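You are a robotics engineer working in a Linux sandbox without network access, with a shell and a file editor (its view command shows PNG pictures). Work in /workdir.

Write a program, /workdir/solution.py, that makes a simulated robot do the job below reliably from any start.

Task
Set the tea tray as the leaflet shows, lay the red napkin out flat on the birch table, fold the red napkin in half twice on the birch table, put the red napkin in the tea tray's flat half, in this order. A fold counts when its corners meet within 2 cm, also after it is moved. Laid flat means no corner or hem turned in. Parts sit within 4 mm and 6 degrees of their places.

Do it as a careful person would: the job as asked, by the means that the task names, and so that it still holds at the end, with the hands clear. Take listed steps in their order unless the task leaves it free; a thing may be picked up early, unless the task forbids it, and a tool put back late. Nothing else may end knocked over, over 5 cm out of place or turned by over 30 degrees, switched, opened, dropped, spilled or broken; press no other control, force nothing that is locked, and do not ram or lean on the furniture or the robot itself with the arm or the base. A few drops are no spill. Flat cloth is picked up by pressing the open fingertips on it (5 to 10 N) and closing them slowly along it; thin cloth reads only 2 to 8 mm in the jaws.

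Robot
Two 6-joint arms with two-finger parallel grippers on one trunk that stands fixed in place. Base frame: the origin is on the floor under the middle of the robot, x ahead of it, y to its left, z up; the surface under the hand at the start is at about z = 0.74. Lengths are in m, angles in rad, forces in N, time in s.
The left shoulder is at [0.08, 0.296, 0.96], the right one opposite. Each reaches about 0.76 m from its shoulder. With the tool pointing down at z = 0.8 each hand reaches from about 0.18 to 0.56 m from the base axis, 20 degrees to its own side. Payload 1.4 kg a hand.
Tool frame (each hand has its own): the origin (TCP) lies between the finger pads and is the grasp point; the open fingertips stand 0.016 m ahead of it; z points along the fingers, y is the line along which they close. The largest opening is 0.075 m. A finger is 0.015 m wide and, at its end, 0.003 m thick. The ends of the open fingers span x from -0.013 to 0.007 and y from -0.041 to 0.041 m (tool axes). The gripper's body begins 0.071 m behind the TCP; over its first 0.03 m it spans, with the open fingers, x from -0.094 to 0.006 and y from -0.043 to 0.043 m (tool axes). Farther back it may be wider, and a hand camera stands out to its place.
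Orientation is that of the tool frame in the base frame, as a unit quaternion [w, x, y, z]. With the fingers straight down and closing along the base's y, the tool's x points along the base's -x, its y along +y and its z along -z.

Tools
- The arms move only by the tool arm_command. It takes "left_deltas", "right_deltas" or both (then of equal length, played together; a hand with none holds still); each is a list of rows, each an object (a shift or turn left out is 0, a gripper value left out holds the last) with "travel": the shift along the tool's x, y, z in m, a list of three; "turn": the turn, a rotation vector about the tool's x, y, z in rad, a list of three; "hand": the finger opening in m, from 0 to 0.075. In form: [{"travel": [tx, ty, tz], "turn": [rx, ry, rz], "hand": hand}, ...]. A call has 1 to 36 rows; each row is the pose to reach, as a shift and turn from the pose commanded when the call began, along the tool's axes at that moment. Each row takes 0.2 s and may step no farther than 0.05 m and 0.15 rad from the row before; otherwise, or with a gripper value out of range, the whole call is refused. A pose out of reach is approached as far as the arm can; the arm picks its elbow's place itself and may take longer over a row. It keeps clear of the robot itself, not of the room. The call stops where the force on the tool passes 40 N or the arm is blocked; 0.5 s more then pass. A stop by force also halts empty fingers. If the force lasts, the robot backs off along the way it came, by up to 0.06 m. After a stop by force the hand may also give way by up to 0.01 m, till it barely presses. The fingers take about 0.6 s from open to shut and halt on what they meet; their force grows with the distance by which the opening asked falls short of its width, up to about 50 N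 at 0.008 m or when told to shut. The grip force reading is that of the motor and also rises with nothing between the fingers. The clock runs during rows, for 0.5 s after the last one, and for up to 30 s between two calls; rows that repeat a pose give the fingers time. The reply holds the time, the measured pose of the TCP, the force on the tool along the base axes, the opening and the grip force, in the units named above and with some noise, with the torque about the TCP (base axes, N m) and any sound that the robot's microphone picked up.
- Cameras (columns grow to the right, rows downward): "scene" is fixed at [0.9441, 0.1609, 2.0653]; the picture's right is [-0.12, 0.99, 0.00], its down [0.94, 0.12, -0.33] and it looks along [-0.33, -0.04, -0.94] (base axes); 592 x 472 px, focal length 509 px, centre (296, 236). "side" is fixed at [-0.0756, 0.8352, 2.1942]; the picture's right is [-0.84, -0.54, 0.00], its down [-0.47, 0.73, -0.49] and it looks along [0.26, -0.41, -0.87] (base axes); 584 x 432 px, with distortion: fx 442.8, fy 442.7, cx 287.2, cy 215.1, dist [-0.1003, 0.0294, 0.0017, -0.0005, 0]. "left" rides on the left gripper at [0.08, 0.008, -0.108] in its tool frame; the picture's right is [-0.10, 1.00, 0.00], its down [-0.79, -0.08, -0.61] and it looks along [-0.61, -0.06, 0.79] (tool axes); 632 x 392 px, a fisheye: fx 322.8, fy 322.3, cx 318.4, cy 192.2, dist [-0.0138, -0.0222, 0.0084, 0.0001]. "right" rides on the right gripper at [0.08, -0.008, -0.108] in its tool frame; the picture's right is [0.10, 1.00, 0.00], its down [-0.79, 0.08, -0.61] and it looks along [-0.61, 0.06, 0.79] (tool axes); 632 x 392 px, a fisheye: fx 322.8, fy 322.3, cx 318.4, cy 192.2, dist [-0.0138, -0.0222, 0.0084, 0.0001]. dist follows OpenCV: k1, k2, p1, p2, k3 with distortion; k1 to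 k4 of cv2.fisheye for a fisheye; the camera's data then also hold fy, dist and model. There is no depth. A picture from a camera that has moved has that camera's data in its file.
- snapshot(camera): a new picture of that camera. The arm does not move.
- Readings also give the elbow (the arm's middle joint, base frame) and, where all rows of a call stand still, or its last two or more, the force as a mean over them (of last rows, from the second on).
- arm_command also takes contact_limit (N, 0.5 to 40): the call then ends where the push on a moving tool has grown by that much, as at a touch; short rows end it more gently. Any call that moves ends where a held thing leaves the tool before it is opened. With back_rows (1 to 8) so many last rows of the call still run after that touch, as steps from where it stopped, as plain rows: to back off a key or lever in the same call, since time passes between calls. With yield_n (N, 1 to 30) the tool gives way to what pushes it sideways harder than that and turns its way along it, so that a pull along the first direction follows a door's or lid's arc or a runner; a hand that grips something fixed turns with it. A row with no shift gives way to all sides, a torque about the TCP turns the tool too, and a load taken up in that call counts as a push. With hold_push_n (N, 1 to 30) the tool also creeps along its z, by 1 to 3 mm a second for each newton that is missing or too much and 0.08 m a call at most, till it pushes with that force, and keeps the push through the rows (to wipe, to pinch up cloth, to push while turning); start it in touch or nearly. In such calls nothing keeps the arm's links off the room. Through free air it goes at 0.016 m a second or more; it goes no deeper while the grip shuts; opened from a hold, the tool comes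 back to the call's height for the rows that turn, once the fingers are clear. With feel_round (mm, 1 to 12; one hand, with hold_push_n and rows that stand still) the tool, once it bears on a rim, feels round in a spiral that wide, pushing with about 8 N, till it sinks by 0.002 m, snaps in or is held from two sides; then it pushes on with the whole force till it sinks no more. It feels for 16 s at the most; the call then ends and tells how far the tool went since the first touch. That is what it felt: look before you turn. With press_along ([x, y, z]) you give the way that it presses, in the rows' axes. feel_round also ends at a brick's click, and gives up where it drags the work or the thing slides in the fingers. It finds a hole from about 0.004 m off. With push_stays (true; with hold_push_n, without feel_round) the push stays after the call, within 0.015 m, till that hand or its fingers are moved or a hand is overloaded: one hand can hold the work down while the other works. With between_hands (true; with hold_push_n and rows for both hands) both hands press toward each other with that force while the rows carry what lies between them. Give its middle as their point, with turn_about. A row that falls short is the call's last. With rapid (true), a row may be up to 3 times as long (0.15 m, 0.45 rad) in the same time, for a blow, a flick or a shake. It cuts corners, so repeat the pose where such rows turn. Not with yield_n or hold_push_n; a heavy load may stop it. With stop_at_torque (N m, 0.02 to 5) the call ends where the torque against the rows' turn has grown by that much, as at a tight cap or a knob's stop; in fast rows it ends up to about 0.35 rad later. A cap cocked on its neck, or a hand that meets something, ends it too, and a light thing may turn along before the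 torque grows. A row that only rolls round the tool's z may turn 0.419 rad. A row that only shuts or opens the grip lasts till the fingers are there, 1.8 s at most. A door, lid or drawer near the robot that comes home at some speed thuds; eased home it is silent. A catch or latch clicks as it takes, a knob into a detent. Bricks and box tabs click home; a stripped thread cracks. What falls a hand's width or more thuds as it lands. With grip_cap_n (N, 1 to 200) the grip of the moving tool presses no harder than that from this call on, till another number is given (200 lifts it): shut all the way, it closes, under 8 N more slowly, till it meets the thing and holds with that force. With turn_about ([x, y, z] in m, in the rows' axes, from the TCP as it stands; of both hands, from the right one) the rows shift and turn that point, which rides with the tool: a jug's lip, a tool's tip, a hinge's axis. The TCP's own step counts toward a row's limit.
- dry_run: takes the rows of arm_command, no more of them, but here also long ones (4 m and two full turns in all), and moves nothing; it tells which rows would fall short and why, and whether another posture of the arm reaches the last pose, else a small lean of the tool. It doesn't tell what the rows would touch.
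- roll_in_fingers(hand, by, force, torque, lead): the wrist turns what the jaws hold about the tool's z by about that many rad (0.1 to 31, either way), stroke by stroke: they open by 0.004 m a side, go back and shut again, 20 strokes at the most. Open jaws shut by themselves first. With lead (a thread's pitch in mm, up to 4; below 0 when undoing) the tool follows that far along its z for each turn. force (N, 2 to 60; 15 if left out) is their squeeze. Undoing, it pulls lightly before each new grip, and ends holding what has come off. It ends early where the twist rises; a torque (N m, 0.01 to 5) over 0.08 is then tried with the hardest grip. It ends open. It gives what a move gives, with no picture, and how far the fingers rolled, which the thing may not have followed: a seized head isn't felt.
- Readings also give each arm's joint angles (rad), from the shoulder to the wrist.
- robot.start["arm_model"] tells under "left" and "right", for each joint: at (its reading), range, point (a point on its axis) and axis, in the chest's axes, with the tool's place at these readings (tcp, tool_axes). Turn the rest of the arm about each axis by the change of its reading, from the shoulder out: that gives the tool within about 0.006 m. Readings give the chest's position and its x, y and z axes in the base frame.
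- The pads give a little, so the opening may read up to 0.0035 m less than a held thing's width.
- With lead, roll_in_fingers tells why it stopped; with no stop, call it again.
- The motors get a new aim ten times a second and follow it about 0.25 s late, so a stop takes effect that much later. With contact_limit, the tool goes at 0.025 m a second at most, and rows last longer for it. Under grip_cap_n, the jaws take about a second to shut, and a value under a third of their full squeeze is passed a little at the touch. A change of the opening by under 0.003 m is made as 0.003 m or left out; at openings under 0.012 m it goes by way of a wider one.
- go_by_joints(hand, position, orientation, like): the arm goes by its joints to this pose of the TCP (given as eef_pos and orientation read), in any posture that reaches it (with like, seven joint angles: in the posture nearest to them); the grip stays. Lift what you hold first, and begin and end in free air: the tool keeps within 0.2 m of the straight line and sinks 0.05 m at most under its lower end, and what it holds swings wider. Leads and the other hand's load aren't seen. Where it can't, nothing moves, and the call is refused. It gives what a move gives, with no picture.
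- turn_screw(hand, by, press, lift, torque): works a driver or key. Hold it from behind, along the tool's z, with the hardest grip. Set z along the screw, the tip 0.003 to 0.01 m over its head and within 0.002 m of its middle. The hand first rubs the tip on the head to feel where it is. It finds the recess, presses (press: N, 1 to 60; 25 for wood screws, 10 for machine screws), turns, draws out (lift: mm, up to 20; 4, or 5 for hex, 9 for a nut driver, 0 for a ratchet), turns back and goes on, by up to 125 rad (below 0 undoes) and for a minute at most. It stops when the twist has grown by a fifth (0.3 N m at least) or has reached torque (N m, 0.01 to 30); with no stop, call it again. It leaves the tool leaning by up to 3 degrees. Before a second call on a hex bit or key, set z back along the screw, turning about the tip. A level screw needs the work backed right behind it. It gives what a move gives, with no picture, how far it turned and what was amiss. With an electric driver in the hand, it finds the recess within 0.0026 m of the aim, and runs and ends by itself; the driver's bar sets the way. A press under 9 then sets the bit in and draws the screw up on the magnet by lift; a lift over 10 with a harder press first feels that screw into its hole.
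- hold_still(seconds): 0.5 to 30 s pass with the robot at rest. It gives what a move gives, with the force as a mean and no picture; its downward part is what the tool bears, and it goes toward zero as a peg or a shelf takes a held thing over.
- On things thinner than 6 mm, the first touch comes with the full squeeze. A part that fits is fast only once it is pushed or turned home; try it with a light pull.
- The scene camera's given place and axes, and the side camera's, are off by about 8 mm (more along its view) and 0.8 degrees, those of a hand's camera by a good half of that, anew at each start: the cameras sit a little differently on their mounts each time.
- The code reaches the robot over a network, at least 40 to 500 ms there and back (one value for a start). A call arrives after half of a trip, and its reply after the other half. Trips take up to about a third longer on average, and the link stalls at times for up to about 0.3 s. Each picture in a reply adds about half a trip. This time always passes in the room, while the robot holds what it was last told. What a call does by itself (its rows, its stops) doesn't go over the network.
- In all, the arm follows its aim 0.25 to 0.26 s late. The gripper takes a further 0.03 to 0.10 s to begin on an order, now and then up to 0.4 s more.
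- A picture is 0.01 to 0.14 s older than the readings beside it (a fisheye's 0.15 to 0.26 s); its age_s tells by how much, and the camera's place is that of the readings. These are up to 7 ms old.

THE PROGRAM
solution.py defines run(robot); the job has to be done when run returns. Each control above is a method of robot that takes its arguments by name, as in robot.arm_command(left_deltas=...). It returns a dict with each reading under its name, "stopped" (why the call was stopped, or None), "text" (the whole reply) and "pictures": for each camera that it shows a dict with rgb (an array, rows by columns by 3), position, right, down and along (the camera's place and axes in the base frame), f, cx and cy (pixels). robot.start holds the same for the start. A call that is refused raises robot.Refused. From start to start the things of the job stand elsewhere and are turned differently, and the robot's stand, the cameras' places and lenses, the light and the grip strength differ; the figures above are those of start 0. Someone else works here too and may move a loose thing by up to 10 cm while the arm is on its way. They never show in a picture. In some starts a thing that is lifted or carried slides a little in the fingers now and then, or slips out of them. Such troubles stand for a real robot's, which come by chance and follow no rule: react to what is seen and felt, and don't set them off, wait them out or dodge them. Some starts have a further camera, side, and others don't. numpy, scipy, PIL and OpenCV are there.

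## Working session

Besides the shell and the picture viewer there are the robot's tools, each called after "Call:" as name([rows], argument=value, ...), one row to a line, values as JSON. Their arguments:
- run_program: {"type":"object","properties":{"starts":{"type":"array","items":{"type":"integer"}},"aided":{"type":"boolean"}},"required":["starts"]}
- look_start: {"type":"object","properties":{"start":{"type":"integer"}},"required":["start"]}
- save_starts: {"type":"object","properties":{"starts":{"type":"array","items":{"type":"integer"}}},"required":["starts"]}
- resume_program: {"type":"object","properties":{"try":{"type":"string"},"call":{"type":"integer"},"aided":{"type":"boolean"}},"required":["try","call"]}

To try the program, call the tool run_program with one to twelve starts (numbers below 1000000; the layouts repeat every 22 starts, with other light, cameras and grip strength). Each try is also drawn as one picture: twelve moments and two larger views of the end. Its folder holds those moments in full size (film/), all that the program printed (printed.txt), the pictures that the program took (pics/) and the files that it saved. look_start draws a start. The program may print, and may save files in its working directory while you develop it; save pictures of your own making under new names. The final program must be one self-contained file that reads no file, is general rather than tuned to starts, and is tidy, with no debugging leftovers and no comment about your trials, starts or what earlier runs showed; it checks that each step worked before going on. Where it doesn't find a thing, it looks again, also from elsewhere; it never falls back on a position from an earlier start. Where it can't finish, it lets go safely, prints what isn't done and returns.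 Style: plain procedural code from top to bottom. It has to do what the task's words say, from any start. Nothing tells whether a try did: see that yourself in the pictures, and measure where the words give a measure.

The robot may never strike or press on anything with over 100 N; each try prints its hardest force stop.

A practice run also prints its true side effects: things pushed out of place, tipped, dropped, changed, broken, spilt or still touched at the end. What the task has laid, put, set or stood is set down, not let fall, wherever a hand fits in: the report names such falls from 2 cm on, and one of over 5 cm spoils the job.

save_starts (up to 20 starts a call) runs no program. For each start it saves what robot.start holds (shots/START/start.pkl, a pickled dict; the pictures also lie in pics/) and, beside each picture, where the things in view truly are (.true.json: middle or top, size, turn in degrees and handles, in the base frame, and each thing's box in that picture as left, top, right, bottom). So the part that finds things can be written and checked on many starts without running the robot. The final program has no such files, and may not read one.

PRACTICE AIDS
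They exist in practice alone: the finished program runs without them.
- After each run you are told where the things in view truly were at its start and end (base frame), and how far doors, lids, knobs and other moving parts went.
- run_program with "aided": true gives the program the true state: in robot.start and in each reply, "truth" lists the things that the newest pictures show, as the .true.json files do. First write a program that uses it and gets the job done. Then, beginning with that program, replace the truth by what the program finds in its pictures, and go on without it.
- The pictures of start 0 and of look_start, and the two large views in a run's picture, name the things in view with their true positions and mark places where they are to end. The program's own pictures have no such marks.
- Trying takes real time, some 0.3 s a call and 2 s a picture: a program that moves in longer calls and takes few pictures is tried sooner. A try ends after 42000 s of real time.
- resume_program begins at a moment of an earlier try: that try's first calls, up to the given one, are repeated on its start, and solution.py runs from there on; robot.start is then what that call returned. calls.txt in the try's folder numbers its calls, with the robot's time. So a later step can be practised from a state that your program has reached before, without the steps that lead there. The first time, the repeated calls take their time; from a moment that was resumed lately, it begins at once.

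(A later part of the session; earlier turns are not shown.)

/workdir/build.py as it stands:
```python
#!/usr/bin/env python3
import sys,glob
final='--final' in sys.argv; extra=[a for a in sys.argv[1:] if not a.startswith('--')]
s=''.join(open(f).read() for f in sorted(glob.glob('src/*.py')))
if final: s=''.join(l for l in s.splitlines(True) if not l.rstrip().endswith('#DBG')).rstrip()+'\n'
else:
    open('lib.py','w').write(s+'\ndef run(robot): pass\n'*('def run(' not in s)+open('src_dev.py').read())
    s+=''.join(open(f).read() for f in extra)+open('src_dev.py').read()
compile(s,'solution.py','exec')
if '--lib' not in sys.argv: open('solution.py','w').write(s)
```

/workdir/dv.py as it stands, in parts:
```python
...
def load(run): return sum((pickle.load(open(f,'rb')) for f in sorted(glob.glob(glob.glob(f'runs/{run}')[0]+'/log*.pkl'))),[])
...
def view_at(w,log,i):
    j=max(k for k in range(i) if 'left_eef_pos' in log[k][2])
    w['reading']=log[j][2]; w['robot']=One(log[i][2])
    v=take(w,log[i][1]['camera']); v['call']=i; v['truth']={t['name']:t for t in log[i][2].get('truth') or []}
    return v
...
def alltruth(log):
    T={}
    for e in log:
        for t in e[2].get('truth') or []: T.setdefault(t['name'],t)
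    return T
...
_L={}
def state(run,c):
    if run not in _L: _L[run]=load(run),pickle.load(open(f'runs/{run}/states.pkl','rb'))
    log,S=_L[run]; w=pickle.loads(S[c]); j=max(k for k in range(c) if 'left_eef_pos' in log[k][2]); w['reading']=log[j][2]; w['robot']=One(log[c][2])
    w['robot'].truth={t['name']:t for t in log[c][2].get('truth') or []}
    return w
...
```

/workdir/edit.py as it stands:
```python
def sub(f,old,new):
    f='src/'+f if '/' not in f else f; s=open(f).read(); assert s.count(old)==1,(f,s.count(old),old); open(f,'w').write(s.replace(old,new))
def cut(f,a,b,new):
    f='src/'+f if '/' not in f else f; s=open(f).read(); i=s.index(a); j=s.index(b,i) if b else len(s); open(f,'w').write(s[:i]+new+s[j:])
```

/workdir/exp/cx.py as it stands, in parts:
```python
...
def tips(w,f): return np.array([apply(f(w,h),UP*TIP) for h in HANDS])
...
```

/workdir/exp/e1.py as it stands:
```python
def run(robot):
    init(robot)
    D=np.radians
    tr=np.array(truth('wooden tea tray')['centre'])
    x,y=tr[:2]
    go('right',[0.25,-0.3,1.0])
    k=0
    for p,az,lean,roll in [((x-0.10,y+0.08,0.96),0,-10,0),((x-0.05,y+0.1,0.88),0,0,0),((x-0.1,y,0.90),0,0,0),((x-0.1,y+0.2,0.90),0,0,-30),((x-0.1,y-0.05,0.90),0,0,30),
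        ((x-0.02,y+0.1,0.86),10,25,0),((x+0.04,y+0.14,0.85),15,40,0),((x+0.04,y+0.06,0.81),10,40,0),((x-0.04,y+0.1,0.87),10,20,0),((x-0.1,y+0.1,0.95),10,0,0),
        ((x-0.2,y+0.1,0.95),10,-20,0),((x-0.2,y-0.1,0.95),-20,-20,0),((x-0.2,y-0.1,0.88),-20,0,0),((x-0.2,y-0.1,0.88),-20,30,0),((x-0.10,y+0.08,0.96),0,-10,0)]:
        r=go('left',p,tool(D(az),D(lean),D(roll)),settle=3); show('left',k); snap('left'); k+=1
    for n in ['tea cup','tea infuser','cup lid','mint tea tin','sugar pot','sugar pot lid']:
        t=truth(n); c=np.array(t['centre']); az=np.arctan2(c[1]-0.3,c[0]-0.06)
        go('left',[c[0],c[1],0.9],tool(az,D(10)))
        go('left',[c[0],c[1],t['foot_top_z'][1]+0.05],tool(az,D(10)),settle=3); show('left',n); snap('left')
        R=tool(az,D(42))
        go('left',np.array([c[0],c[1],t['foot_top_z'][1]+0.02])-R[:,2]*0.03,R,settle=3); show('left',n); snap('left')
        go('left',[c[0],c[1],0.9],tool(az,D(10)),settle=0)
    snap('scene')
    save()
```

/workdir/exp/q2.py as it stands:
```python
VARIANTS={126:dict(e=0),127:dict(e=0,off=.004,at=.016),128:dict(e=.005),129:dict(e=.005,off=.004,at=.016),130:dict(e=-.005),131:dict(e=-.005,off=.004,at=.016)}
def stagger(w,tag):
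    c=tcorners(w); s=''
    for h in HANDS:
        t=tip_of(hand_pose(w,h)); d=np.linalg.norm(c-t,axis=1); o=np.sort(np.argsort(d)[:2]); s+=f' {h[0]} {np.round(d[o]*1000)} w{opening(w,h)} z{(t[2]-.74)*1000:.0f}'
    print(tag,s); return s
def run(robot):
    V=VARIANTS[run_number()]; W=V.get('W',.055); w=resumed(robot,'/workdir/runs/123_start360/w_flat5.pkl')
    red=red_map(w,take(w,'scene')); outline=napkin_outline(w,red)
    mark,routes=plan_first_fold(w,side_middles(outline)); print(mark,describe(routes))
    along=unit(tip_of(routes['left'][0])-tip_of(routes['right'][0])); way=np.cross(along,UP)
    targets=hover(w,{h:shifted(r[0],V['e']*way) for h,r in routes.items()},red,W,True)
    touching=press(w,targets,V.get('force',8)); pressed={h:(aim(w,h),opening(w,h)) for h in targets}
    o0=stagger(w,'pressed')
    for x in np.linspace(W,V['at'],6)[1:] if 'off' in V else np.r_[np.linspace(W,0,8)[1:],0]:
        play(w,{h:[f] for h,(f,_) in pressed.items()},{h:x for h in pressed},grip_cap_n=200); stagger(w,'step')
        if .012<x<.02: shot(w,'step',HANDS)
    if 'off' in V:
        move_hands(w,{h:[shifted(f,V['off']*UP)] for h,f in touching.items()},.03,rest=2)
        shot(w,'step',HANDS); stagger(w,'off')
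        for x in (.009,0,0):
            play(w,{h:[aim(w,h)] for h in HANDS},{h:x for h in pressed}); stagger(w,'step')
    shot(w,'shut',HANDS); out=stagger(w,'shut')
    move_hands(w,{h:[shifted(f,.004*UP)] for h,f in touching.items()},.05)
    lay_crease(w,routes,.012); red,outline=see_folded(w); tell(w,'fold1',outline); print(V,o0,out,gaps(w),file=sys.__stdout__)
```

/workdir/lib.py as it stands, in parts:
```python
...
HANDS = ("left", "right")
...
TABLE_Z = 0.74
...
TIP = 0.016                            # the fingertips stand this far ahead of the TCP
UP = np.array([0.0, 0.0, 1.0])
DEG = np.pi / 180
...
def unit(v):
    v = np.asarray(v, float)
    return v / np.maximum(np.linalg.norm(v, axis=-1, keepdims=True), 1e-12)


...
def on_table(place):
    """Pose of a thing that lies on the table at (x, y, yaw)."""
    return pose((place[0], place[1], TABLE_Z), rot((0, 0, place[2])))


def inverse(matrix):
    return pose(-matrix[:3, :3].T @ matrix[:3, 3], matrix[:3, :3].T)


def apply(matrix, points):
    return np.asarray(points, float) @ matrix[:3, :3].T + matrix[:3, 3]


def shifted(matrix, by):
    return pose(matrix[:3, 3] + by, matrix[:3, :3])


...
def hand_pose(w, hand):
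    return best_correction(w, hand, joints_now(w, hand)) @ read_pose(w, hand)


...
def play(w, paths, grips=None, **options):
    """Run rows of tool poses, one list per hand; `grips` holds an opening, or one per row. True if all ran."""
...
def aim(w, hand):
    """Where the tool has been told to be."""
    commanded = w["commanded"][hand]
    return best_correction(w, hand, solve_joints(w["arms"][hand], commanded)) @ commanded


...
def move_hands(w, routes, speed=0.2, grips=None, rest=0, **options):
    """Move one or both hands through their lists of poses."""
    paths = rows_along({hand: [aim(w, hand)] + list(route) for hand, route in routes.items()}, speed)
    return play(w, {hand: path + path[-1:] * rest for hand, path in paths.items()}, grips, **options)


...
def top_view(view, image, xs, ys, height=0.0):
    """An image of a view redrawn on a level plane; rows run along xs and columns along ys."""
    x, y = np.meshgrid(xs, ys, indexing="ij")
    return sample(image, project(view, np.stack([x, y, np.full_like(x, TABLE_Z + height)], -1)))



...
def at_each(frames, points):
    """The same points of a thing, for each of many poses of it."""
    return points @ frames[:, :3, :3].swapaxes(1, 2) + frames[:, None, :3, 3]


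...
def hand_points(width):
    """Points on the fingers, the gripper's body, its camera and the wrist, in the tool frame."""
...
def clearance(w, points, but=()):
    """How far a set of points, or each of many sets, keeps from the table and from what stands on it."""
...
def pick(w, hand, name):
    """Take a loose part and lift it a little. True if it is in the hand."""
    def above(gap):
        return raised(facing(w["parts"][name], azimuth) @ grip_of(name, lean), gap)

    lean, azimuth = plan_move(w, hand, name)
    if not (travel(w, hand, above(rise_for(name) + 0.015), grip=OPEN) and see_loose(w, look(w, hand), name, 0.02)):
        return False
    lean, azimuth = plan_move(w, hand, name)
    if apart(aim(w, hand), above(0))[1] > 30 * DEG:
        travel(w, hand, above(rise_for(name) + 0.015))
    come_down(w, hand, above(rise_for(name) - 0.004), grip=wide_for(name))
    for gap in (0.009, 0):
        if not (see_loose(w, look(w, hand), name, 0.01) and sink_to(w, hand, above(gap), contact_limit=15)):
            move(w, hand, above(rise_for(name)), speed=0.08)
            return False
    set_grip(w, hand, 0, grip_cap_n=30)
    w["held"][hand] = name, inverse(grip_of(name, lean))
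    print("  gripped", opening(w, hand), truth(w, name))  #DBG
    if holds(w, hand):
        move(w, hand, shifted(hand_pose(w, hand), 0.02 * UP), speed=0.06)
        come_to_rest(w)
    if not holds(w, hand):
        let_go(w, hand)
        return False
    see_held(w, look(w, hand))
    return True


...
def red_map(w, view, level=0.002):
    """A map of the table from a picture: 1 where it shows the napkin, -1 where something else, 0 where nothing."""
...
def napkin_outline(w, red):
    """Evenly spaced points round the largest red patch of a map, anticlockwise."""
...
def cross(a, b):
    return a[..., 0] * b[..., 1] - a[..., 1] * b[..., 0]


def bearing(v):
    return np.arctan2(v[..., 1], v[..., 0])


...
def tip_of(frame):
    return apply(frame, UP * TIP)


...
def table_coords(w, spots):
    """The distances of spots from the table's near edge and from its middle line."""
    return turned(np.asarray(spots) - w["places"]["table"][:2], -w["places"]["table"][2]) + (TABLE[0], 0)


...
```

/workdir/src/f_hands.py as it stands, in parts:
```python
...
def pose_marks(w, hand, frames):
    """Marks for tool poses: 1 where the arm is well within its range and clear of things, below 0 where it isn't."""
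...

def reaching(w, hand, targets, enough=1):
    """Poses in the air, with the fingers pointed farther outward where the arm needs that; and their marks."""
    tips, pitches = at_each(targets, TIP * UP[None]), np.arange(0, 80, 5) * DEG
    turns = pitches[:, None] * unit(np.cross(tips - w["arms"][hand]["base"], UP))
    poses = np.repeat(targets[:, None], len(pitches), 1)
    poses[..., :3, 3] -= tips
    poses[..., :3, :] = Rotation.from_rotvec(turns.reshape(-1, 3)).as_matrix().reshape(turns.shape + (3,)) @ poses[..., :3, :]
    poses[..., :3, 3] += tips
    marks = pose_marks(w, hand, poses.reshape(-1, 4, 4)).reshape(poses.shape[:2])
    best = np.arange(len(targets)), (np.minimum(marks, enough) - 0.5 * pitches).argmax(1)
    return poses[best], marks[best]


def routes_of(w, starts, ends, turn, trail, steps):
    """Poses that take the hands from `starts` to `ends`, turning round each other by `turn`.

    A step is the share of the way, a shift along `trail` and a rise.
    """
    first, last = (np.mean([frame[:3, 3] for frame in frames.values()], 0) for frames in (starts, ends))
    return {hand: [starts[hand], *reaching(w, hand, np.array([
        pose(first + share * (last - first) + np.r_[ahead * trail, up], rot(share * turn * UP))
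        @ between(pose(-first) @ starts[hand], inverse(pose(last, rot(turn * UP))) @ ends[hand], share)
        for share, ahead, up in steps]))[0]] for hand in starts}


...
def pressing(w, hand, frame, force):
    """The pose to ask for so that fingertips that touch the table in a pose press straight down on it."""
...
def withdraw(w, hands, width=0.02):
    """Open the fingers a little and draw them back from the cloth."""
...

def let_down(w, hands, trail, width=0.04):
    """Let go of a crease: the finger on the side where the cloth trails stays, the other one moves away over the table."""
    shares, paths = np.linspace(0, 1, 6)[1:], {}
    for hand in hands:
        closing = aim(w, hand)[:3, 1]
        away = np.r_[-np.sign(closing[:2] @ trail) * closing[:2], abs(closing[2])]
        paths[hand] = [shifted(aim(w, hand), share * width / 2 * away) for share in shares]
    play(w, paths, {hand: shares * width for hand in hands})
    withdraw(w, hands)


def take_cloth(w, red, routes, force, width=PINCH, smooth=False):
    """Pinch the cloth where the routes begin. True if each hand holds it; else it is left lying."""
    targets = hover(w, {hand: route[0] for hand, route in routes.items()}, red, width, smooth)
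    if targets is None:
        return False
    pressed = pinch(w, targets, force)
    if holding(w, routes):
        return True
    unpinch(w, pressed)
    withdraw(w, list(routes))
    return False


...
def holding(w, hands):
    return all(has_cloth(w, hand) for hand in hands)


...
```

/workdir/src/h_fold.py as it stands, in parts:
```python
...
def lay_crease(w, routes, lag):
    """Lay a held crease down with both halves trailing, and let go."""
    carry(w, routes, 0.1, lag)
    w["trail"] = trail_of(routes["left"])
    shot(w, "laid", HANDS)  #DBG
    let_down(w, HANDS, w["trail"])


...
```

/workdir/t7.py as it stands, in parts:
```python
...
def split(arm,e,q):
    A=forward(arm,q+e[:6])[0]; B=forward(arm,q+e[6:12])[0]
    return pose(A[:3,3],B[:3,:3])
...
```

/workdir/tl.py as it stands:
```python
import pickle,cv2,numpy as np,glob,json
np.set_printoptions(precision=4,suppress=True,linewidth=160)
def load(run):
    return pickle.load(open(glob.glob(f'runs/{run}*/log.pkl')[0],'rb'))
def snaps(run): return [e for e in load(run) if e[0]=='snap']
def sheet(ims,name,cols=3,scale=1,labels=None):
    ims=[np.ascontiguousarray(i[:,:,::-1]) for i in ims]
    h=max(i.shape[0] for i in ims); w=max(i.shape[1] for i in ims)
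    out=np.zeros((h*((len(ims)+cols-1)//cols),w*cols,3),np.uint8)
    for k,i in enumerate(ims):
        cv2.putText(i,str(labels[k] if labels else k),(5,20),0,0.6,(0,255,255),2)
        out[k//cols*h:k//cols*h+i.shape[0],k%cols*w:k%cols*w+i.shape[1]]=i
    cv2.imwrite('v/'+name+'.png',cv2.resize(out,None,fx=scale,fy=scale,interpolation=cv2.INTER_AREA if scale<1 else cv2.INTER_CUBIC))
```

```bash
cd /workdir && cat > t127.py <<'EOF'
# t127.py RUNS tags scale: per run a row: hand pictures at the tags (first occurrence), + top view at fold1
from dv import *
import sys,dv
ims=[];L=[];tags=sys.argv[2].split(',')
for d in sum([sorted(glob.glob(f'runs/{r}*')) for r in sys.argv[1].split(',')],[]):
    run=d[5:]; log=load(run); S=[(int(l.split()[1]),l.split()[2]) for l in open(d+'/dbg.txt') if l.startswith('SHOT')]
    if not any(t=='fold1' for c,t in S): continue
    e=[c for c,t in S if t=='fold1'][0]
    for tag in tags:
        c=[c for c,t in S if t==tag and c<e][-1]
        for k in (0,1):
            im=list(log[c+k][2]['pictures'].values())[0]['rgb'][0:300,116:516].astype(np.float32); ims.append(np.uint8(np.clip(255*(im/np.percentile(im,99.5))**1.2,0,255))); L.append(f'{run[:3]} {run[9:]} {tag} {"lr"[k]}')
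    w=state(run,e); v=view_at(w,log,e); T=v['truth']; tb=w['places']['table']
    p=apply(on_table(tb)@inverse(on_table(np.r_[T['birch table']['top'][:2],0])),T['red napkin']['own_corners'])
    m=napkin_outline(w,red_map(w,v)).mean(0); res=.001; xs=m[0]+np.arange(.2,-.2,-res)[:400]; ys=m[1]+np.arange(.15,-.15,-res)[:300]
    im=np.clip(top_view(v,v['rgb'],xs,ys,.004),0,255); im=np.uint8(255*(im/255)**1.5).copy()
    for i,q in enumerate(p): cv2.circle(im,(int((ys[0]-q[1])/res),int((xs[0]-q[0])/res)),3,[(0,0,255),(255,255,0),(0,255,255),(0,255,0)][i],-1)
    ims.append(np.rot90(im).copy()); L.append('')
    dv._L.clear()
sheet(ims,'a',2*len(tags)+1,float(sys.argv[3]),L)
EOF
python3 t127.py 126,127,128,129,130,131 hang,laid 0.7; for r in 126 127 128 129 130 131; do grep -h "SHOT.*\(hang\|laid\|fold1\)\|taut" runs/${r}_*/dbg.txt | cut -c1-120 | sed 's/SHOT [0-9]* //; s/ t [0-9]* open [.0-9]*//'; done
```

```text
  taut 0 [305. 292. 299.]
hang top 193 sides [307, 31, 317, 25] diag [323, 302] z [76, 47, 32, 54] w [21, 18]
laid top 25 sides [309, 15, 318, 9] diag [321, 305] z [1, 6, 1, 1] w [21, 18]
fold1 top 12 sides [309, 15, 318, 8] diag [322, 306] z [1, 6, 1, 1] w [749, 749]
  taut 0 [308. 294. 299.]
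hang top 195 sides [306, 30, 314, 27] diag [324, 297] z [82, 48, 32, 57] w [21, 18]
laid top 23 sides [309, 19, 318, 21] diag [326, 302] z [2, 6, 1, 1] w [24, 18]
fold1 top 17 sides [309, 18, 317, 21] diag [326, 301] z [2, 6, 1, 1] w [749, 745]
  taut 0 [302. 289. 299.]
hang top 198 sides [293, 43, 318, 42] diag [327, 288] z [89, 55, 32, 52] w [21, 18]
laid top 33 sides [310, 29, 317, 41] diag [337, 291] z [3, 6, 1, 1] w [21, 18]
fold1 top 24 sides [308, 28, 318, 43] diag [336, 291] z [1, 6, 1, 1] w [749, 745]
  taut 0 [300. 286. 299.]
hang top 202 sides [307, 31, 317, 34] diag [328, 298] z [87, 40, 31, 54] w [18, 18]
laid top 25 sides [310, 16, 319, 16] diag [325, 303] z [2, 6, 1, 1] w [18, 18]
fold1 top 17 sides [310, 16, 318, 16] diag [325, 303] z [2, 6, 1, 1] w [749, 749]
  taut 1 [317. 291. 299.]
hang top 198 sides [299, 43, 317, 44] diag [328, 293] z [85, 42, 33, 56] w [21, 18]
laid top 24 sides [308, 17, 317, 12] diag [324, 301] z [2, 6, 1, 1] w [21, 18]
fold1 top 17 sides [309, 16, 317, 11] diag [324, 303] z [2, 6, 1, 1] w [749, 749]
  taut 0 [305. 292. 299.]
hang top 196 sides [301, 48, 317, 45] diag [333, 289] z [82, 42, 38, 53] w [21, 18]
laid top 23 sides [312, 22, 318, 16] diag [332, 297] z [1, 7, 1, 1] w [21, 18]
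fold1 top 17 sides [311, 22, 317, 16] diag [331, 297] z [1, 7, 1, 1] w [749, 745]
```

View /workdir/v/a.png

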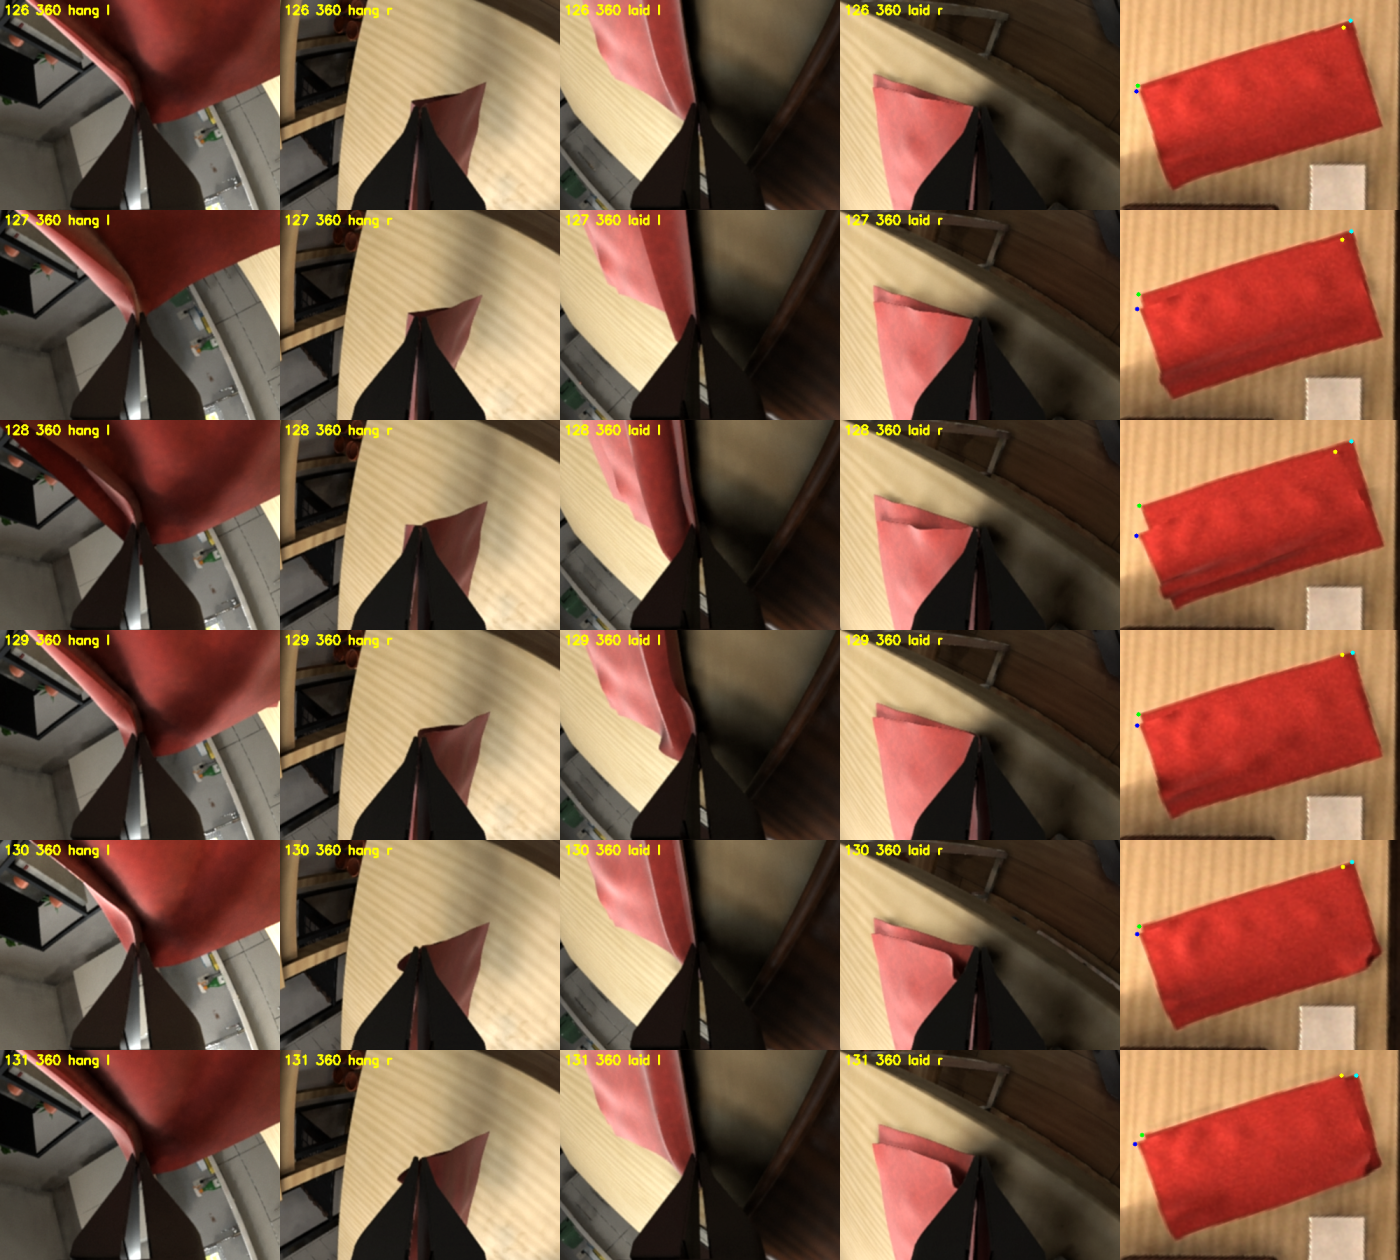

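```bash
cd /workdir && cat > t128.py <<'EOF'
# fold 1: hand angles (tip-over, in-plane lean, twist) at pinch/hang/laid vs result
from dv import *
import sys,dv,re
for d in sum([sorted(glob.glob(f'runs/{r}*')) for r in sys.argv[1].split(',')],[]):
    run=d[5:]; S=[(int(l.split()[1]),l.split()[2],l) for l in open(d+'/dbg.txt') if l.startswith('SHOT')]
    for e in [c for c,t,l in S if t=='fold1']:
        s=''; h=[c for c,t,l in S if t=='hang' and c<e][-1]; la=[c for c,t,l in S if t=='laid' and c<e][-1]
        w=state(run,h); log=dv._L[run][0]; pin=[i for i in range(h) if log[i][1].get('grip_cap_n')==200][-1]; tips={}
        for c in (pin,h-1,la-1):
            w['reading']=log[c][2]; F={k:hand_pose(w,k) for k in HANDS}; al=unit(tip_of(F['left'])-tip_of(F['right'])); ac=np.cross(al,UP); tips[c]=np.mean([tip_of(f) for f in F.values()],0)
            for k in HANDS:
                z=F[k][:3,2]; y=F[k][:3,1]; y=y*np.sign(y@ac+y[2])
                s+=f' {np.arctan2(z@ac,-z[2])/DEG:3.0f}{np.arcsin(z@al)/DEG:4.0f}{np.arcsin(y@al)/DEG:4.0f}'[4*(c==pin):]+','
            s+='|'
        w=state(run,e); T={t['name']:t for t in log[e][2]['truth']}
        p=apply(on_table(w['places']['table'])@inverse(on_table(np.r_[T['birch table']['top'][:2],0])),T['red napkin']['own_corners'])
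        ac=np.r_[-w['trail'],0]; al=np.cross(UP,ac); o=np.argsort(-p@al)
        p0=np.array([t for t in log[pin][2]['truth'] if t['name']=='red napkin'][0]['own_corners'])
        for pair in (o[2:],o[:2]):
            a,b=sorted(pair,key=lambda i:p0[i,0]); g=p[b]-p[a]; s+=f" [{g@ac*1000:3.0f}{-g@al*1000:4.0f}{g[2]*1000:3.0f}]"
        ty=[[t for t in log[c][2]['truth'] if t['name']=='wooden tea tray'] for c in ([c for c,t,l in S if t=='flat' and c<e] or [0])[-1:]+[e]]
        ty=np.linalg.norm(np.subtract(ty[0][0]['centre'],ty[1][0]['centre']))*1000 if ty[0] and ty[1] else -1
        print(run[:3],run[9:],s,f'far{np.linalg.norm((tips[h-1]-tips[la-1])[:2])*1000:4.0f} top{(T["red napkin"]["top_z"]-.74)*1000:3.0f} tray{ty:3.0f}',np.round(table_coords(w,tips[la-1][:2]),2),round(bearing(w['trail'])/DEG))
    dv._L.clear()
EOF
python3 t128.py 123,126,127,128,129,130,131
```

```text
123 341  -32  -0, -22   0,|  90  -1 -18,  36 -16  -2,|  36 -12   1,  35 -19  -1,| [  1   1  0] [  6  10  6] far 197 top  7 tray  4 [ 0.09 -0.14] -60
123 345    1  -1,  10  -0,|  84  28 -14,  33  12  16,|  36  20   0,  32  13  15,| [  3   5  0] [ -6  10  4] far 198 top  9 tray  0 [ 0.22 -0.16] -60
123 346  -11  -1, -21   0,|  92  18 -16,  37 -16  -1,|  36   8  -1,  36 -17  -1,| [ 12   8  1] [ -3  15  1] far 238 top 15 tray  0 [ 0.15 -0.2 ] -60
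123 347  -10  -0, -21   0,|  82  -5 -11,  36 -19   0,|  37 -15   1,  37 -17  -0,| [  0  -2  1] [  2   5  2] far 198 top 10 tray  0 [ 0.19 -0.3 ] -60
123 348    1  -1,  10  -1,|  90  29 -16,  32  12  17,|  36  20   1,  32  13  15,| [-18   5 20] [ -1  -2  0] far 199 top 22 tray  0 [ 0.22 -0.16] -60
123 350   -0  -8, -11   0,|  85  22 -21,  35  -9   1,|  36   8   1,  36  -8   1,| [  9   2  0] [  2   9  1] far 199 top 12 tray  0 [ 0.17 -0.16] -75
123 351   -0   0, -11   1,|  89  23 -25,  35  -8   1,|  35   9  -0,  32  -5  -3,| [  8   3  0] [ -2  11  0] far 240 top  9 tray  0 [ 0.17 -0.16] -75
123 354  -12  -1, -21   1,|  89  16 -23,  35  -3 -12,|  49  16  -0,  33 -15   1,| [ -5  -0  0] [  1   7  6] far 197 top  7 tray  0 [ 0.17 -0.26] -75
123 359  -32  -0,   9   1,|  86  14  -9,  34  13   2,|  36  -1  16,  36  13  -1,| [  4   4  3] [  5   4 15] far 200 top 13 tray  0 [ 0.09 -0.13] -75
123 360  -22  -8, -11  -0,|  90  22 -23,  35  -8   1,|  36   9   1,  35  -9   0,| [ 33  17  0] [  8  27  6] far 201 top 24 tray  6 [ 0.16 -0.1 ] -75
126 360  -21  -8, -11   1,|  90  23 -24,  35  -9   1,|  40  12  -1,  35  -9   0,| [  7   3  0] [  7  12  5] far 199 top 12 tray  5 [ 0.17 -0.11] -75
127 360  -21  -8, -11  -0,|  90  23 -24,  35  -8   1,|  40  12  -2,  36  -9   0,| [ 20   8  1] [  8  16  5] far 199 top 17 tray  6 [ 0.17 -0.11] -75
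128 360  -22  -8, -11   0,|  90  23 -24,  35  -8   1,|  41  12  -1,  36  -9   0,| [ 41  14  0] [  9  26  5] far 198 top 24 tray  6 [ 0.17 -0.11] -75
129 360  -21  -8, -11  -0,|  90  22 -23,  35  -8   2,|  40  12  -2,  35  -9  -0,| [ 15   6  1] [ -1  15  5] far 200 top 17 tray  5 [ 0.16 -0.11] -75
130 360  -21  -8, -11   0,|  91  21 -24,  36  -8   1,|  39  11  -1,  35  -8  -0,| [ 10   6  1] [  3  14  5] far 202 top 17 tray  7 [ 0.16 -0.1 ] -75
131 360  -21  -8, -11   0,|  90  23 -24,  35  -9   1,|  40  12  -2,  36 -10  -0,| [ 10  13  0] [ -5  21  6] far 200 top 17 tray  4 [ 0.16 -0.11] -75
```

```bash
cd /workdir && cat > e1.py <<'EOF'
from edit import *
cut('f_hands.py','def reaching(','def routes_of(','''def reaching(w, hand, targets, enough=1):
    """Poses in the air, with the fingers pointed farther outward where the arm needs that, and rolled so that they don't
    twist the pleat that they hold; and their marks."""
    tips, pitches = at_each(targets, TIP * UP[None]), np.arange(0, 80, 5) * DEG
    turns = pitches[:, None] * unit(np.cross(tips - w["arms"][hand]["base"], UP))
    poses = np.repeat(targets[:, None], len(pitches), 1)
    z = Rotation.from_rotvec(turns.reshape(-1, 3)).apply(poses[..., :3, 2].reshape(-1, 3)).reshape(turns.shape)
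    y = unit(np.cross(np.cross(poses[..., :3, 1], UP), z))
    y *= np.sign(np.sum(y * poses[..., :3, 1], -1, keepdims=True))
    poses[..., :3, :] = np.stack([np.cross(y, z), y, z, tips - TIP * z], -1)
    marks = pose_marks(w, hand, poses.reshape(-1, 4, 4)).reshape(poses.shape[:2])
    best = np.arange(len(targets)), (np.minimum(marks, enough) - 0.5 * pitches).argmax(1)
    return poses[best], marks[best]


''')
cut('f_hands.py','def let_down(','def take_cloth(','''def let_down(w, trail):
    """Let go of a crease: the finger on the side where the cloth trails stays, the other one moves away over the table
    as far as there is room."""
    paths, widths = {}, {}
    for hand in HANDS:
        closing = aim(w, hand)[:3, 1]
        away = np.r_[-np.sign(closing[:2] @ trail) * closing[:2], abs(closing[2])]
        for wide in (0.04, 0.03, 0.022, 0.015):
            widths[hand] = np.linspace(0, wide, 6)[1:]
            paths[hand] = [shifted(aim(w, hand), width / 2 * away) for width in widths[hand]]
            if clearance(w, apply(paths[hand][-1], hand_points(wide + 0.006)) + 0.002 * UP) > 0:
                break
    print("  let down", [width[-1] for width in widths.values()])  #DBG
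    play(w, paths, widths)
    withdraw(w, HANDS, 0.015)


''')
sub('h_fold.py','let_down(w, HANDS, w["trail"])','let_down(w, w["trail"])')
EOF
python3 e1.py; grep -n "let_down" src/*.py; grep -n "def hand_solids" -A14 src/*.py; ./build.py --lib; cat > t129.py <<'EOF'
from dv import *
import sys,dv,lib
lib.play=lambda *a,**k:None; lib.withdraw=lambda *a,**k:None
for d in sum([sorted(glob.glob(f'runs/{r}*')) for r in sys.argv[1].split(',')],[]):
    run=d[5:]
    for c in [int(l.split()[1]) for l in open(d+'/dbg.txt') if l.startswith('SHOT') and l.split()[2]=='laid']:
        w=state(run,c)
        if 'trail' in w and holding(w,HANDS): print(run,c,end=''); let_down(w,w['trail'])
    dv._L.clear()
EOF
python3 t129.py 123,126
```

```text
src/f_hands.py:314:def let_down(w, trail):
src/h_fold.py:108:    let_down(w, w["trail"])
src/b_vision.py:67:def hand_solids(width):
src/b_vision.py-68-    """Convex pieces of the gripper in the tool frame: two fingers, the body, the camera on its stalk."""
src/b_vision.py-69-    fingers = [np.vstack([box_corners((-0.006, 0.007), (inner, inner + side * 0.003), (TIP,)),
src/b_vision.py-70-                          box_corners((-0.032, 0.007), (inner, inner + side * 0.009), (-0.02,)),
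src/b_vision.py-71-                          box_corners((-0.088, 0.007), (inner, inner + side * 0.027), (-0.062,))])
src/b_vision.py-72-               for side, inner in ((-1, -width / 2), (1, width / 2))]
src/b_vision.py-73-    pieces = [finger[part] for finger in fingers for part in (slice(0, 8), slice(4, 12))]
src/b_vision.py-74-    return pieces + [box_corners((-0.094, 0.008), (-0.05, 0.05), (-0.062, -0.1))]
src/b_vision.py-75-
src/b_vision.py-76-
src/b_vision.py-77-def paint_out(mask, view, camera, points):
src/b_vision.py-78-    """Clear from a mask the picture of a convex solid."""
src/b_vision.py-79-    shares = np.linspace(0, 1, 6)[:, None, None, None]
src/b_vision.py-80-    local = apply(inverse(camera), (points[:, None] * shares + points[None] * (1 - shares)).reshape(-1, 3))
src/b_vision.py-81-    local = local[local[:, 2] > 0.005]
123_start341 548  let down [np.float64(0.04), np.float64(0.04)]
123_start341 599  let down [np.float64(0.04), np.float64(0.04)]
123_start345 445  let down [np.float64(0.04), np.float64(0.04)]
123_start345 497  let down [np.float64(0.04), np.float64(0.04)]
123_start346 489  let down [np.float64(0.04), np.float64(0.04)]
123_start346 612  let down [np.float64(0.04), np.float64(0.04)]
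123_start346 787  let down [np.float64(0.04), np.float64(0.04)]
123_start346 850  let down [np.float64(0.04), np.float64(0.04)]
123_start346 905  let down [np.float64(0.04), np.float64(0.04)]
123_start346 1001  let down [np.float64(0.04), np.float64(0.04)]
123_start346 1056  let down [np.float64(0.04), np.float64(0.04)]
123_start346 1110  let down [np.float64(0.04), np.float64(0.04)]
123_start347 710  let down [np.float64(0.04), np.float64(0.04)]
123_start347 761  let down [np.float64(0.04), np.float64(0.04)]
123_start348 494  let down [np.float64(0.04), np.float64(0.04)]
123_start348 545  let down [np.float64(0.04), np.float64(0.04)]
123_start350 525  let down [np.float64(0.04), np.float64(0.04)]
123_start350 576  let down [np.float64(0.04), np.float64(0.04)]
123_start351 486  let down [np.float64(0.04), np.float64(0.04)]
123_start351 537  let down [np.float64(0.04), np.float64(0.04)]
123_start354 519  let down [np.float64(0.04), np.float64(0.04)]
123_start354 570  let down [np.float64(0.04), np.float64(0.04)]
123_start359 631  let down [np.float64(0.04), np.float64(0.04)]
123_start359 740  let down [np.float64(0.04), np.float64(0.04)]
123_start359 830  let down [np.float64(0.04), np.float64(0.04)]
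123_start359 924  let down [np.float64(0.04), np.float64(0.04)]
123_start359 997  let down [np.float64(0.04), np.float64(0.04)]
123_start359 1070  let down [np.float64(0.04), np.float64(0.04)]
123_start359 1144  let down [np.float64(0.04), np.float64(0.04)]
123_start360 533  let down [np.float64(0.022), np.float64(0.04)]
126_start360 38  let down [np.float64(0.022), np.float64(0.04)]
```

```bash
cd /workdir && cat > t130.py <<'EOF'
# t130.py RUNS thr: calls in which the tray or the board moved by over thr mm
from dv import *
import sys,dv
for d in sum([sorted(glob.glob(f'runs/{r}*')) for r in sys.argv[1].split(',')],[]):
    run=d[5:]; log=load(run); last={}; s=''
    S=[(int(l.split()[1]),l.split()[2]) for l in open(d+'/dbg.txt') if l.startswith('SHOT')]
    for i,e in enumerate(log):
        for t in e[2].get('truth') or []:
            if t['name'] in('wooden tea tray','drying board'):
                p=np.array(t['centre']); k=t['name'][-4:]
                if k in last and np.linalg.norm(p-last[k])>float(sys.argv[2])/1000: s+=f" {i}{k[0]}:{np.linalg.norm(p-last[k])*1000:.0f}({([g+'+'+str(i-c) for c,g in S if c<=i] or ['parts'])[-1]})"
                last[k]=p
    print(run,s)
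EOF
python3 t130.py 123 1.5
```

```text
123_start341  550t:4(laid+2)
123_start345 
123_start346 
123_start347 
123_start348 
123_start349 
123_start350 
123_start351 
123_start354 
123_start359 
123_start360  535t:5(laid+2)
123_start364  332t:99(parts) 336t:101(parts) 343t:103(parts) 351t:98(parts) 355t:22(parts) 358t:12(parts) 359t:3(parts) 369t:4(parts) 372o:35(parts)
```

```bash
cd /workdir && python3 - <<'EOF'
from dv import *
import dv
for run,c in (('123_start341',548),('123_start360',533)):
    w=state(run,c); log=dv._L[run][0]; w['reading']=log[c+2][2]
    print(w['places']['tray'],[ (t['centre']) for t in log[c][2]['truth'] if 'wooden' in t['name']],w['places']['table'],alltruth(log)['birch table']['top'])
    for nm,f in (('pose',hand_pose(w,'left')),):
      for extra in (0,.006,.012,.018):
        P=apply(f,hand_points(.04+extra)); g=clearance(w,P[:,None]); k=np.argsort(g)[:2]; t=apply(inverse(on_table(w['places']['tray'])),P)
        print(nm,extra,g[k].round(4),t[k].round(3).tolist())
EOF
```

```text
[ 0.6218  0.2877 -0.1355] [[0.612, 0.294, 0.751]] [ 0.7372  0.1119 -0.0156] [0.73, 0.12, 0.74]
pose 0 [0.0021 0.0026] [[-0.036, -0.188, 0.022], [-0.035, -0.188, 0.022]]
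pose 0.006 [0.0002 0.0007] [[-0.037, -0.186, 0.02], [-0.037, -0.186, 0.02]]
pose 0.012 [-0.0017 -0.0012] [[-0.038, -0.184, 0.018], [-0.038, -0.184, 0.018]]
pose 0.018 [-0.0029 -0.0024] [[-0.039, -0.182, 0.017], [-0.04, -0.182, 0.016]]
[ 0.5641  0.2266 -0.0116] [[0.56, 0.23, 0.751]] [ 0.6817  0.0658 -0.0089] [0.68, 0.07, 0.74]
pose 0 [-0.0024 -0.0019] [[0.034, -0.182, 0.015], [0.035, -0.183, 0.017]]
pose 0.006 [-0.003  -0.0025] [[0.013, -0.182, 0.017], [0.035, -0.183, 0.016]]
pose 0.012 [-0.003  -0.0028] [[0.013, -0.182, 0.017], [0.025, -0.183, 0.011]]
pose 0.018 [-0.003  -0.0028] [[0.015, -0.182, 0.007], [0.027, -0.184, 0.002]]
```

```bash
cd /workdir && sed -i 's/hand_points(wide + 0.006)) + 0.002 \* UP) > 0:/hand_points(wide + 0.02)) + 0.002 * UP) > 0:/' src/f_hands.py && ./build.py --lib && python3 t129.py 123_start34,123_start35,126 | grep -v "0.04), np.float64(0.04"
```

```text
123_start341 548  let down [np.float64(0.022), np.float64(0.04)]
123_start354 519  let down [np.float64(0.015), np.float64(0.04)]
126_start360 38  let down [np.float64(0.015), np.float64(0.04)]
```

```bash
cd /workdir && cat > e1.py <<'EOF'
from edit import *
sub('f_hands.py','''            if clearance(w, apply(paths[hand][-1], hand_points(wide + 0.02)) + 0.002 * UP) > 0:
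''','''            points = apply(paths[hand][-1], hand_points(wide + 0.016))
            if clearance(w, points[points[:, 2] > TABLE_Z]) > 0:
''')
sub('./exp/q2.py','VARIANTS={','VARIANTS={132:dict(e=0),133:dict(e=.005,off=.004,at=.016),134:dict(e=.005,off=.004,at=.016,again=.008),')
sub('./exp/q2.py','''        for x in (.009,0,0):
''','''        if 'again' in V:
            play(w,{h:[aim(w,h)] for h in HANDS},{h:V['again'] for h in pressed}); stagger(w,'step')
            move_hands(w,{h:[pressing(w,h,f,3)] for h,f in touching.items()},.03,rest=1); stagger(w,'down')
        for x in (0,0) if 'again' in V else (.009,0,0):
''')
EOF
python3 e1.py; ./build.py exp/q2.py; python3 t129.py 123_start34,123_start35,126 | grep -v "0.04), np.float64(0.04"; cat t95.py | cut -c1-200
```

```text
126_start360 38  let down [np.float64(0.015), np.float64(0.04)]
# t95.py RUNS : replan fold 1 on logged flat states, then fold 2 on the predicted crease
from dv import *
import sys,dv,lib,os,time
from multiprocessing import Pool
def flat_state(run):
    log=load(run); lines=list(open(f'runs/{run}/dbg.txt')); k=[i for i,l in enumerate(lines) if l.startswith('  fold ')]
    if not k: return None,None
    c=[int(l.split()[1]) for l in lines[:k[0]] if l.startswith('SHOT') and ' flat ' in l][-1]
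    w=state(run,c); v=view_at(w,log,c); o=napkin_outline(w,red_map(w,v)); dv._L.clear(); return w,o
def chain2(w,m,R):
    if not R: return 'none'
    l,r=(tip_of(R[h][-1])[:2] for h in HANDS); across=bearing(l-r)-np.pi/2; middle=(l+r)/2+(SIDE/4-BITE)*toward(across)
    line={"left": middle-(SIDE/4-.011)*toward(across),"right": middle+(SIDE/4-RIDGE_INSET)*toward(across)}
    m2,R2=plan_second_fold(w,line); D=describe(R); first=bearing(np.subtract(*(tip_of(R[h][0])[:2] for h in HANDS)))-np.pi/2
    tw=[int(wrapped((D[h][1][0]-D[h][0][0])*DEG-(across-first))/DEG) for h in 'lr']
    S=lambda x:str(x).replace(' ','').replace("'",'')
    return f"{m:.2f} {S(D)} tw{S(tw)} ac{across/DEG:.0f} M{S(np.round(table_coords(w,middle),2).tolist())} | {m2:.2f} "+(S(describe(R2)) if R2 else '')
def f(run):
    w,o=flat_state(run)
    if w is None: return
    c=four_corners(o); t=time.time(); m,R=plan_first_fold(w,side_middles(o)); t=time.time()-t
    return f"{run[9:]} {np.round(w['places']['table'][:2],2)} {np.round(table_coords(w,c.mean(0)),2)} {wrapped(bearing(sides_of(c)[0]),np.pi/2)/DEG:.0f} {t:.0f}s "+chain2(w,m,R)
if __name__=='__main__':
    runs=[os.path.basename(r) for a in sys.argv[1].split(',') for r in sorted(glob.glob(f'runs/{a}*'))]
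    with Pool(2) as p:
        for o in p.imap(f,runs):
            if o: print(o,flush=True)
```

```bash
cd /workdir && sed -i 's/hand_points(wide + 0.016))/hand_points(wide + 0.02))/' src/f_hands.py && ./build.py exp/q2.py && python3 t129.py 123_start34,123_start35,126 | grep -v "0.04), np.float64(0.04"; python3 t95.py 123 | cut -c1-200; grep -h "^  fold" runs/123_*/dbg.txt | cut -c1-12 | tr '\n' ' '
```

```text
123_start341 548  let down [np.float64(0.022), np.float64(0.04)]
126_start360 38  let down [np.float64(0.015), np.float64(0.04)]
341 [0.74 0.11] [ 0.2  -0.28] -2 3s 2.48 {l:[(86,30),(30,36)],r:[(86,20),(30,40)]} tw[0,0] ac-60 M[0.11,-0.19] | 0.47 {l:[(-60,40),(-90,41)],r:[(-240,40),(90,24)]}
345 [0.64 0.12] [ 0.19 -0.28] 6 10s 1.95 {l:[(-83,0),(-150,40)],r:[(-263,10),(48,34)]} tw[0,17] ac-60 M[0.24,-0.22] | 0.13 {l:[(-60,35),(-90,36)],r:[(-240,40),(90,24)]}
346 [0.68 0.17] [ 0.2  -0.27] 2 6s 2.91 {l:[(-269,20),(30,36)],r:[(-269,20),(30,40)]} tw[0,0] ac-60 M[0.17,-0.25] | 0.48 {l:[(-60,40),(-90,41)],r:[(-240,40),(90,24)]}
347 [0.63 0.17] [ 0.2  -0.28] 9 11s 2.32 {l:[(-80,10),(-150,44)],r:[(-260,20),(30,40)]} tw[0,0] ac-60 M[0.21,-0.34] | 0.24 {l:[(-60,44),(-90,45)],r:[(-60,35),(-90,20)]}
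348 [0.64 0.12] [ 0.19 -0.27] -7 9s 2.04 {l:[(83,0),(30,45)],r:[(83,10),(30,36)]} tw[0,0] ac-60 M[0.24,-0.22] | 0.17 {l:[(-60,44),(-90,45)],r:[(-60,35),(-90,20)]}
350 [0.67 0.12] [ 0.2  -0.26] 2 5s 2.75 {l:[(84,0),(15,36)],r:[(-268,10),(15,36)]} tw[7,0] ac-75 M[0.18,-0.22] | 0.48 {l:[(-75,40),(-90,41)],r:[(-255,40),(90,24)]}
351 [0.68 0.17] [ 0.19 -0.27] -0 5s 2.95 {l:[(90,10),(30,36)],r:[(90,20),(30,40)]} tw[0,0] ac-60 M[0.17,-0.25] | 0.48 {l:[(-60,40),(-90,41)],r:[(-240,40),(90,24)]}
354 [0.64 0.18] [ 0.2  -0.27] 4 11s 2.21 {l:[(86,10),(15,50)],r:[(-266,20),(15,36)]} tw[7,0] ac-75 M[0.2,-0.31] | 0.38 {l:[(-75,40),(-90,41)],r:[(-255,40),(90,24)]}
359 [0.78 0.07] [ 0.19 -0.3 ] 10 6s none
360 [0.68 0.07] [ 0.19 -0.28] 1 6s 1.97 {l:[(83,20),(15,36)],r:[(-269,20),(15,35)]} tw[8,0] ac-75 M[0.16,-0.16] | 0.46 {l:[(-75,40),(-90,41)],r:[(-255,40),(90,24)]}
  fold 2.55    fold 0.47    fold 1.93    fold 0.1 {   fold 2.77    fold 2.44    fold 0.24    fold 1.93    fold 0.1 {   fold 2.76    fold 0.48    fold 2.89    fold 0.48    fold 2.36    fold 0.38    fold 0 Non   fold 0.9 {   fold 2.06  
```

Call:
resume_program(try="123_start360", call=502, aided=true)

```text
start 360: the program ran to its end; ended at 924 s after 48 calls; force stops 0; side effects: none; picture: runs/132_start360/film.png
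truly, at the start (base frame, m): wooden tea tray middle [0.56, 0.23, 0.751], turned -90.0 degrees; tea cup middle [0.343, 0.505, 0.781], turned -78.0 degrees; mint tea tin middle [0.381, 0.192, 0.778], turned 75.0 degrees; sugar pot middle [0.308, 0.122, 0.766], turned 0.0 degrees; tea infuser middle [0.395, 0.366, 0.775], turned -42.0 degrees; cup lid middle [0.365, 0.27, 0.763], turned -90.0 degrees; sugar pot lid middle [0.365, 0.027, 0.757], turned -90.0 degrees; red napkin middle [0.475, -0.334, 0.758], its own corners [[0.541, -0.241, 0.759], [0.506, -0.34, 0.74], [0.488, -0.467, 0.741], [0.382, -0.24, 0.741]], 34% lying open; birch table top [0.68, 0.07, 0.74], turned -90.0 degrees; tea tray's flat half top [0.56, 0.154, 0.745], turned -90.0 degrees; drying board middle [0.365, 0.24, 0.744], turned -90.0 degrees
truly, at the end (base frame, m): wooden tea tray middle [0.56, 0.23, 0.751], turned -90.0 degrees; tea cup middle [0.507, 0.334, 0.781], turned -107.0 degrees; mint tea tin middle [0.613, 0.369, 0.775], turned 101.0 degrees; sugar pot middle [0.612, 0.29, 0.767], turned 65.0 degrees; tea infuser middle [0.507, 0.333, 0.8], turned -49.0 degrees; cup lid middle [0.506, 0.333, 0.835], turned -80.0 degrees; sugar pot lid middle [0.612, 0.289, 0.791], turned -48.0 degrees; red napkin middle [0.453, -0.093, 0.742], its own corners [[0.625, -0.097, 0.741], [0.338, -0.205, 0.746], [0.321, -0.216, 0.741], [0.624, -0.124, 0.741]], 53% lying open; birch table top [0.68, 0.07, 0.74], turned -90.0 degrees; tea tray's flat half top [0.56, 0.154, 0.745], turned -90.0 degrees; moisture meter middle [0.3, -0.717, 0.91], turned 90.0 degrees; copper watering jug middle [0.088, -0.781, 0.962], turned -70.0 degrees; drying board middle [0.365, 0.24, 0.744], turned -90.0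 degrees
{'e': 0}  l [159. 153.] w0.0546 z-1 r [157. 153.] w0.0546 z1  l [143. 131.] w0.0021 z-0 r [135. 134.] w0.0018 z1 10:306 20:326 21:20 30:27 31:297 32:316
```

Call:
resume_program(try="123_start360", call=502, aided=true)

```text
start 360: the program ran to its end; ended at 928 s after 52 calls; force stops 0; side effects: none; picture: runs/133_start360/film.png
truly, at the start (base frame, m): wooden tea tray middle [0.56, 0.23, 0.751], turned -90.0 degrees; tea cup middle [0.343, 0.505, 0.781], turned -78.0 degrees; mint tea tin middle [0.381, 0.192, 0.778], turned 75.0 degrees; sugar pot middle [0.308, 0.122, 0.766], turned 0.0 degrees; tea infuser middle [0.395, 0.366, 0.775], turned -42.0 degrees; cup lid middle [0.365, 0.27, 0.763], turned -90.0 degrees; sugar pot lid middle [0.365, 0.027, 0.757], turned -90.0 degrees; red napkin middle [0.475, -0.334, 0.758], its own corners [[0.541, -0.241, 0.759], [0.506, -0.34, 0.74], [0.488, -0.467, 0.741], [0.382, -0.24, 0.741]], 34% lying open; birch table top [0.68, 0.07, 0.74], turned -90.0 degrees; tea tray's flat half top [0.56, 0.154, 0.745], turned -90.0 degrees; drying board middle [0.365, 0.24, 0.744], turned -90.0 degrees
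truly, at the end (base frame, m): wooden tea tray middle [0.56, 0.23, 0.751], turned -90.0 degrees; tea cup middle [0.507, 0.334, 0.781], turned -107.0 degrees; mint tea tin middle [0.613, 0.369, 0.775], turned 101.0 degrees; sugar pot middle [0.612, 0.29, 0.767], turned 65.0 degrees; tea infuser middle [0.507, 0.333, 0.8], turned -49.0 degrees; cup lid middle [0.506, 0.333, 0.835], turned -80.0 degrees; sugar pot lid middle [0.612, 0.289, 0.791], turned -48.0 degrees; red napkin middle [0.455, -0.097, 0.742], its own corners [[0.627, -0.103, 0.741], [0.339, -0.211, 0.746], [0.322, -0.218, 0.741], [0.626, -0.125, 0.741]], 53% lying open; birch table top [0.68, 0.07, 0.74], turned -90.0 degrees; tea tray's flat half top [0.56, 0.154, 0.745], turned -90.0 degrees; moisture meter middle [0.3, -0.717, 0.91], turned 90.0 degrees; copper watering jug middle [0.088, -0.781, 0.962], turned -70.0 degrees; drying board middle [0.365, 0.24, 0.744], turned -90.0 degrees
{'e': 0.005, 'off': 0.004, 'at': 0.016}  l [154. 159.] w0.0546 z-0 r [153. 158.] w0.0546 z1  l [140. 136.] w0.0021 z3 r [137. 136.] w0.0018 z5 10:307 20:325 21:19 30:22 31:299 32:317
```

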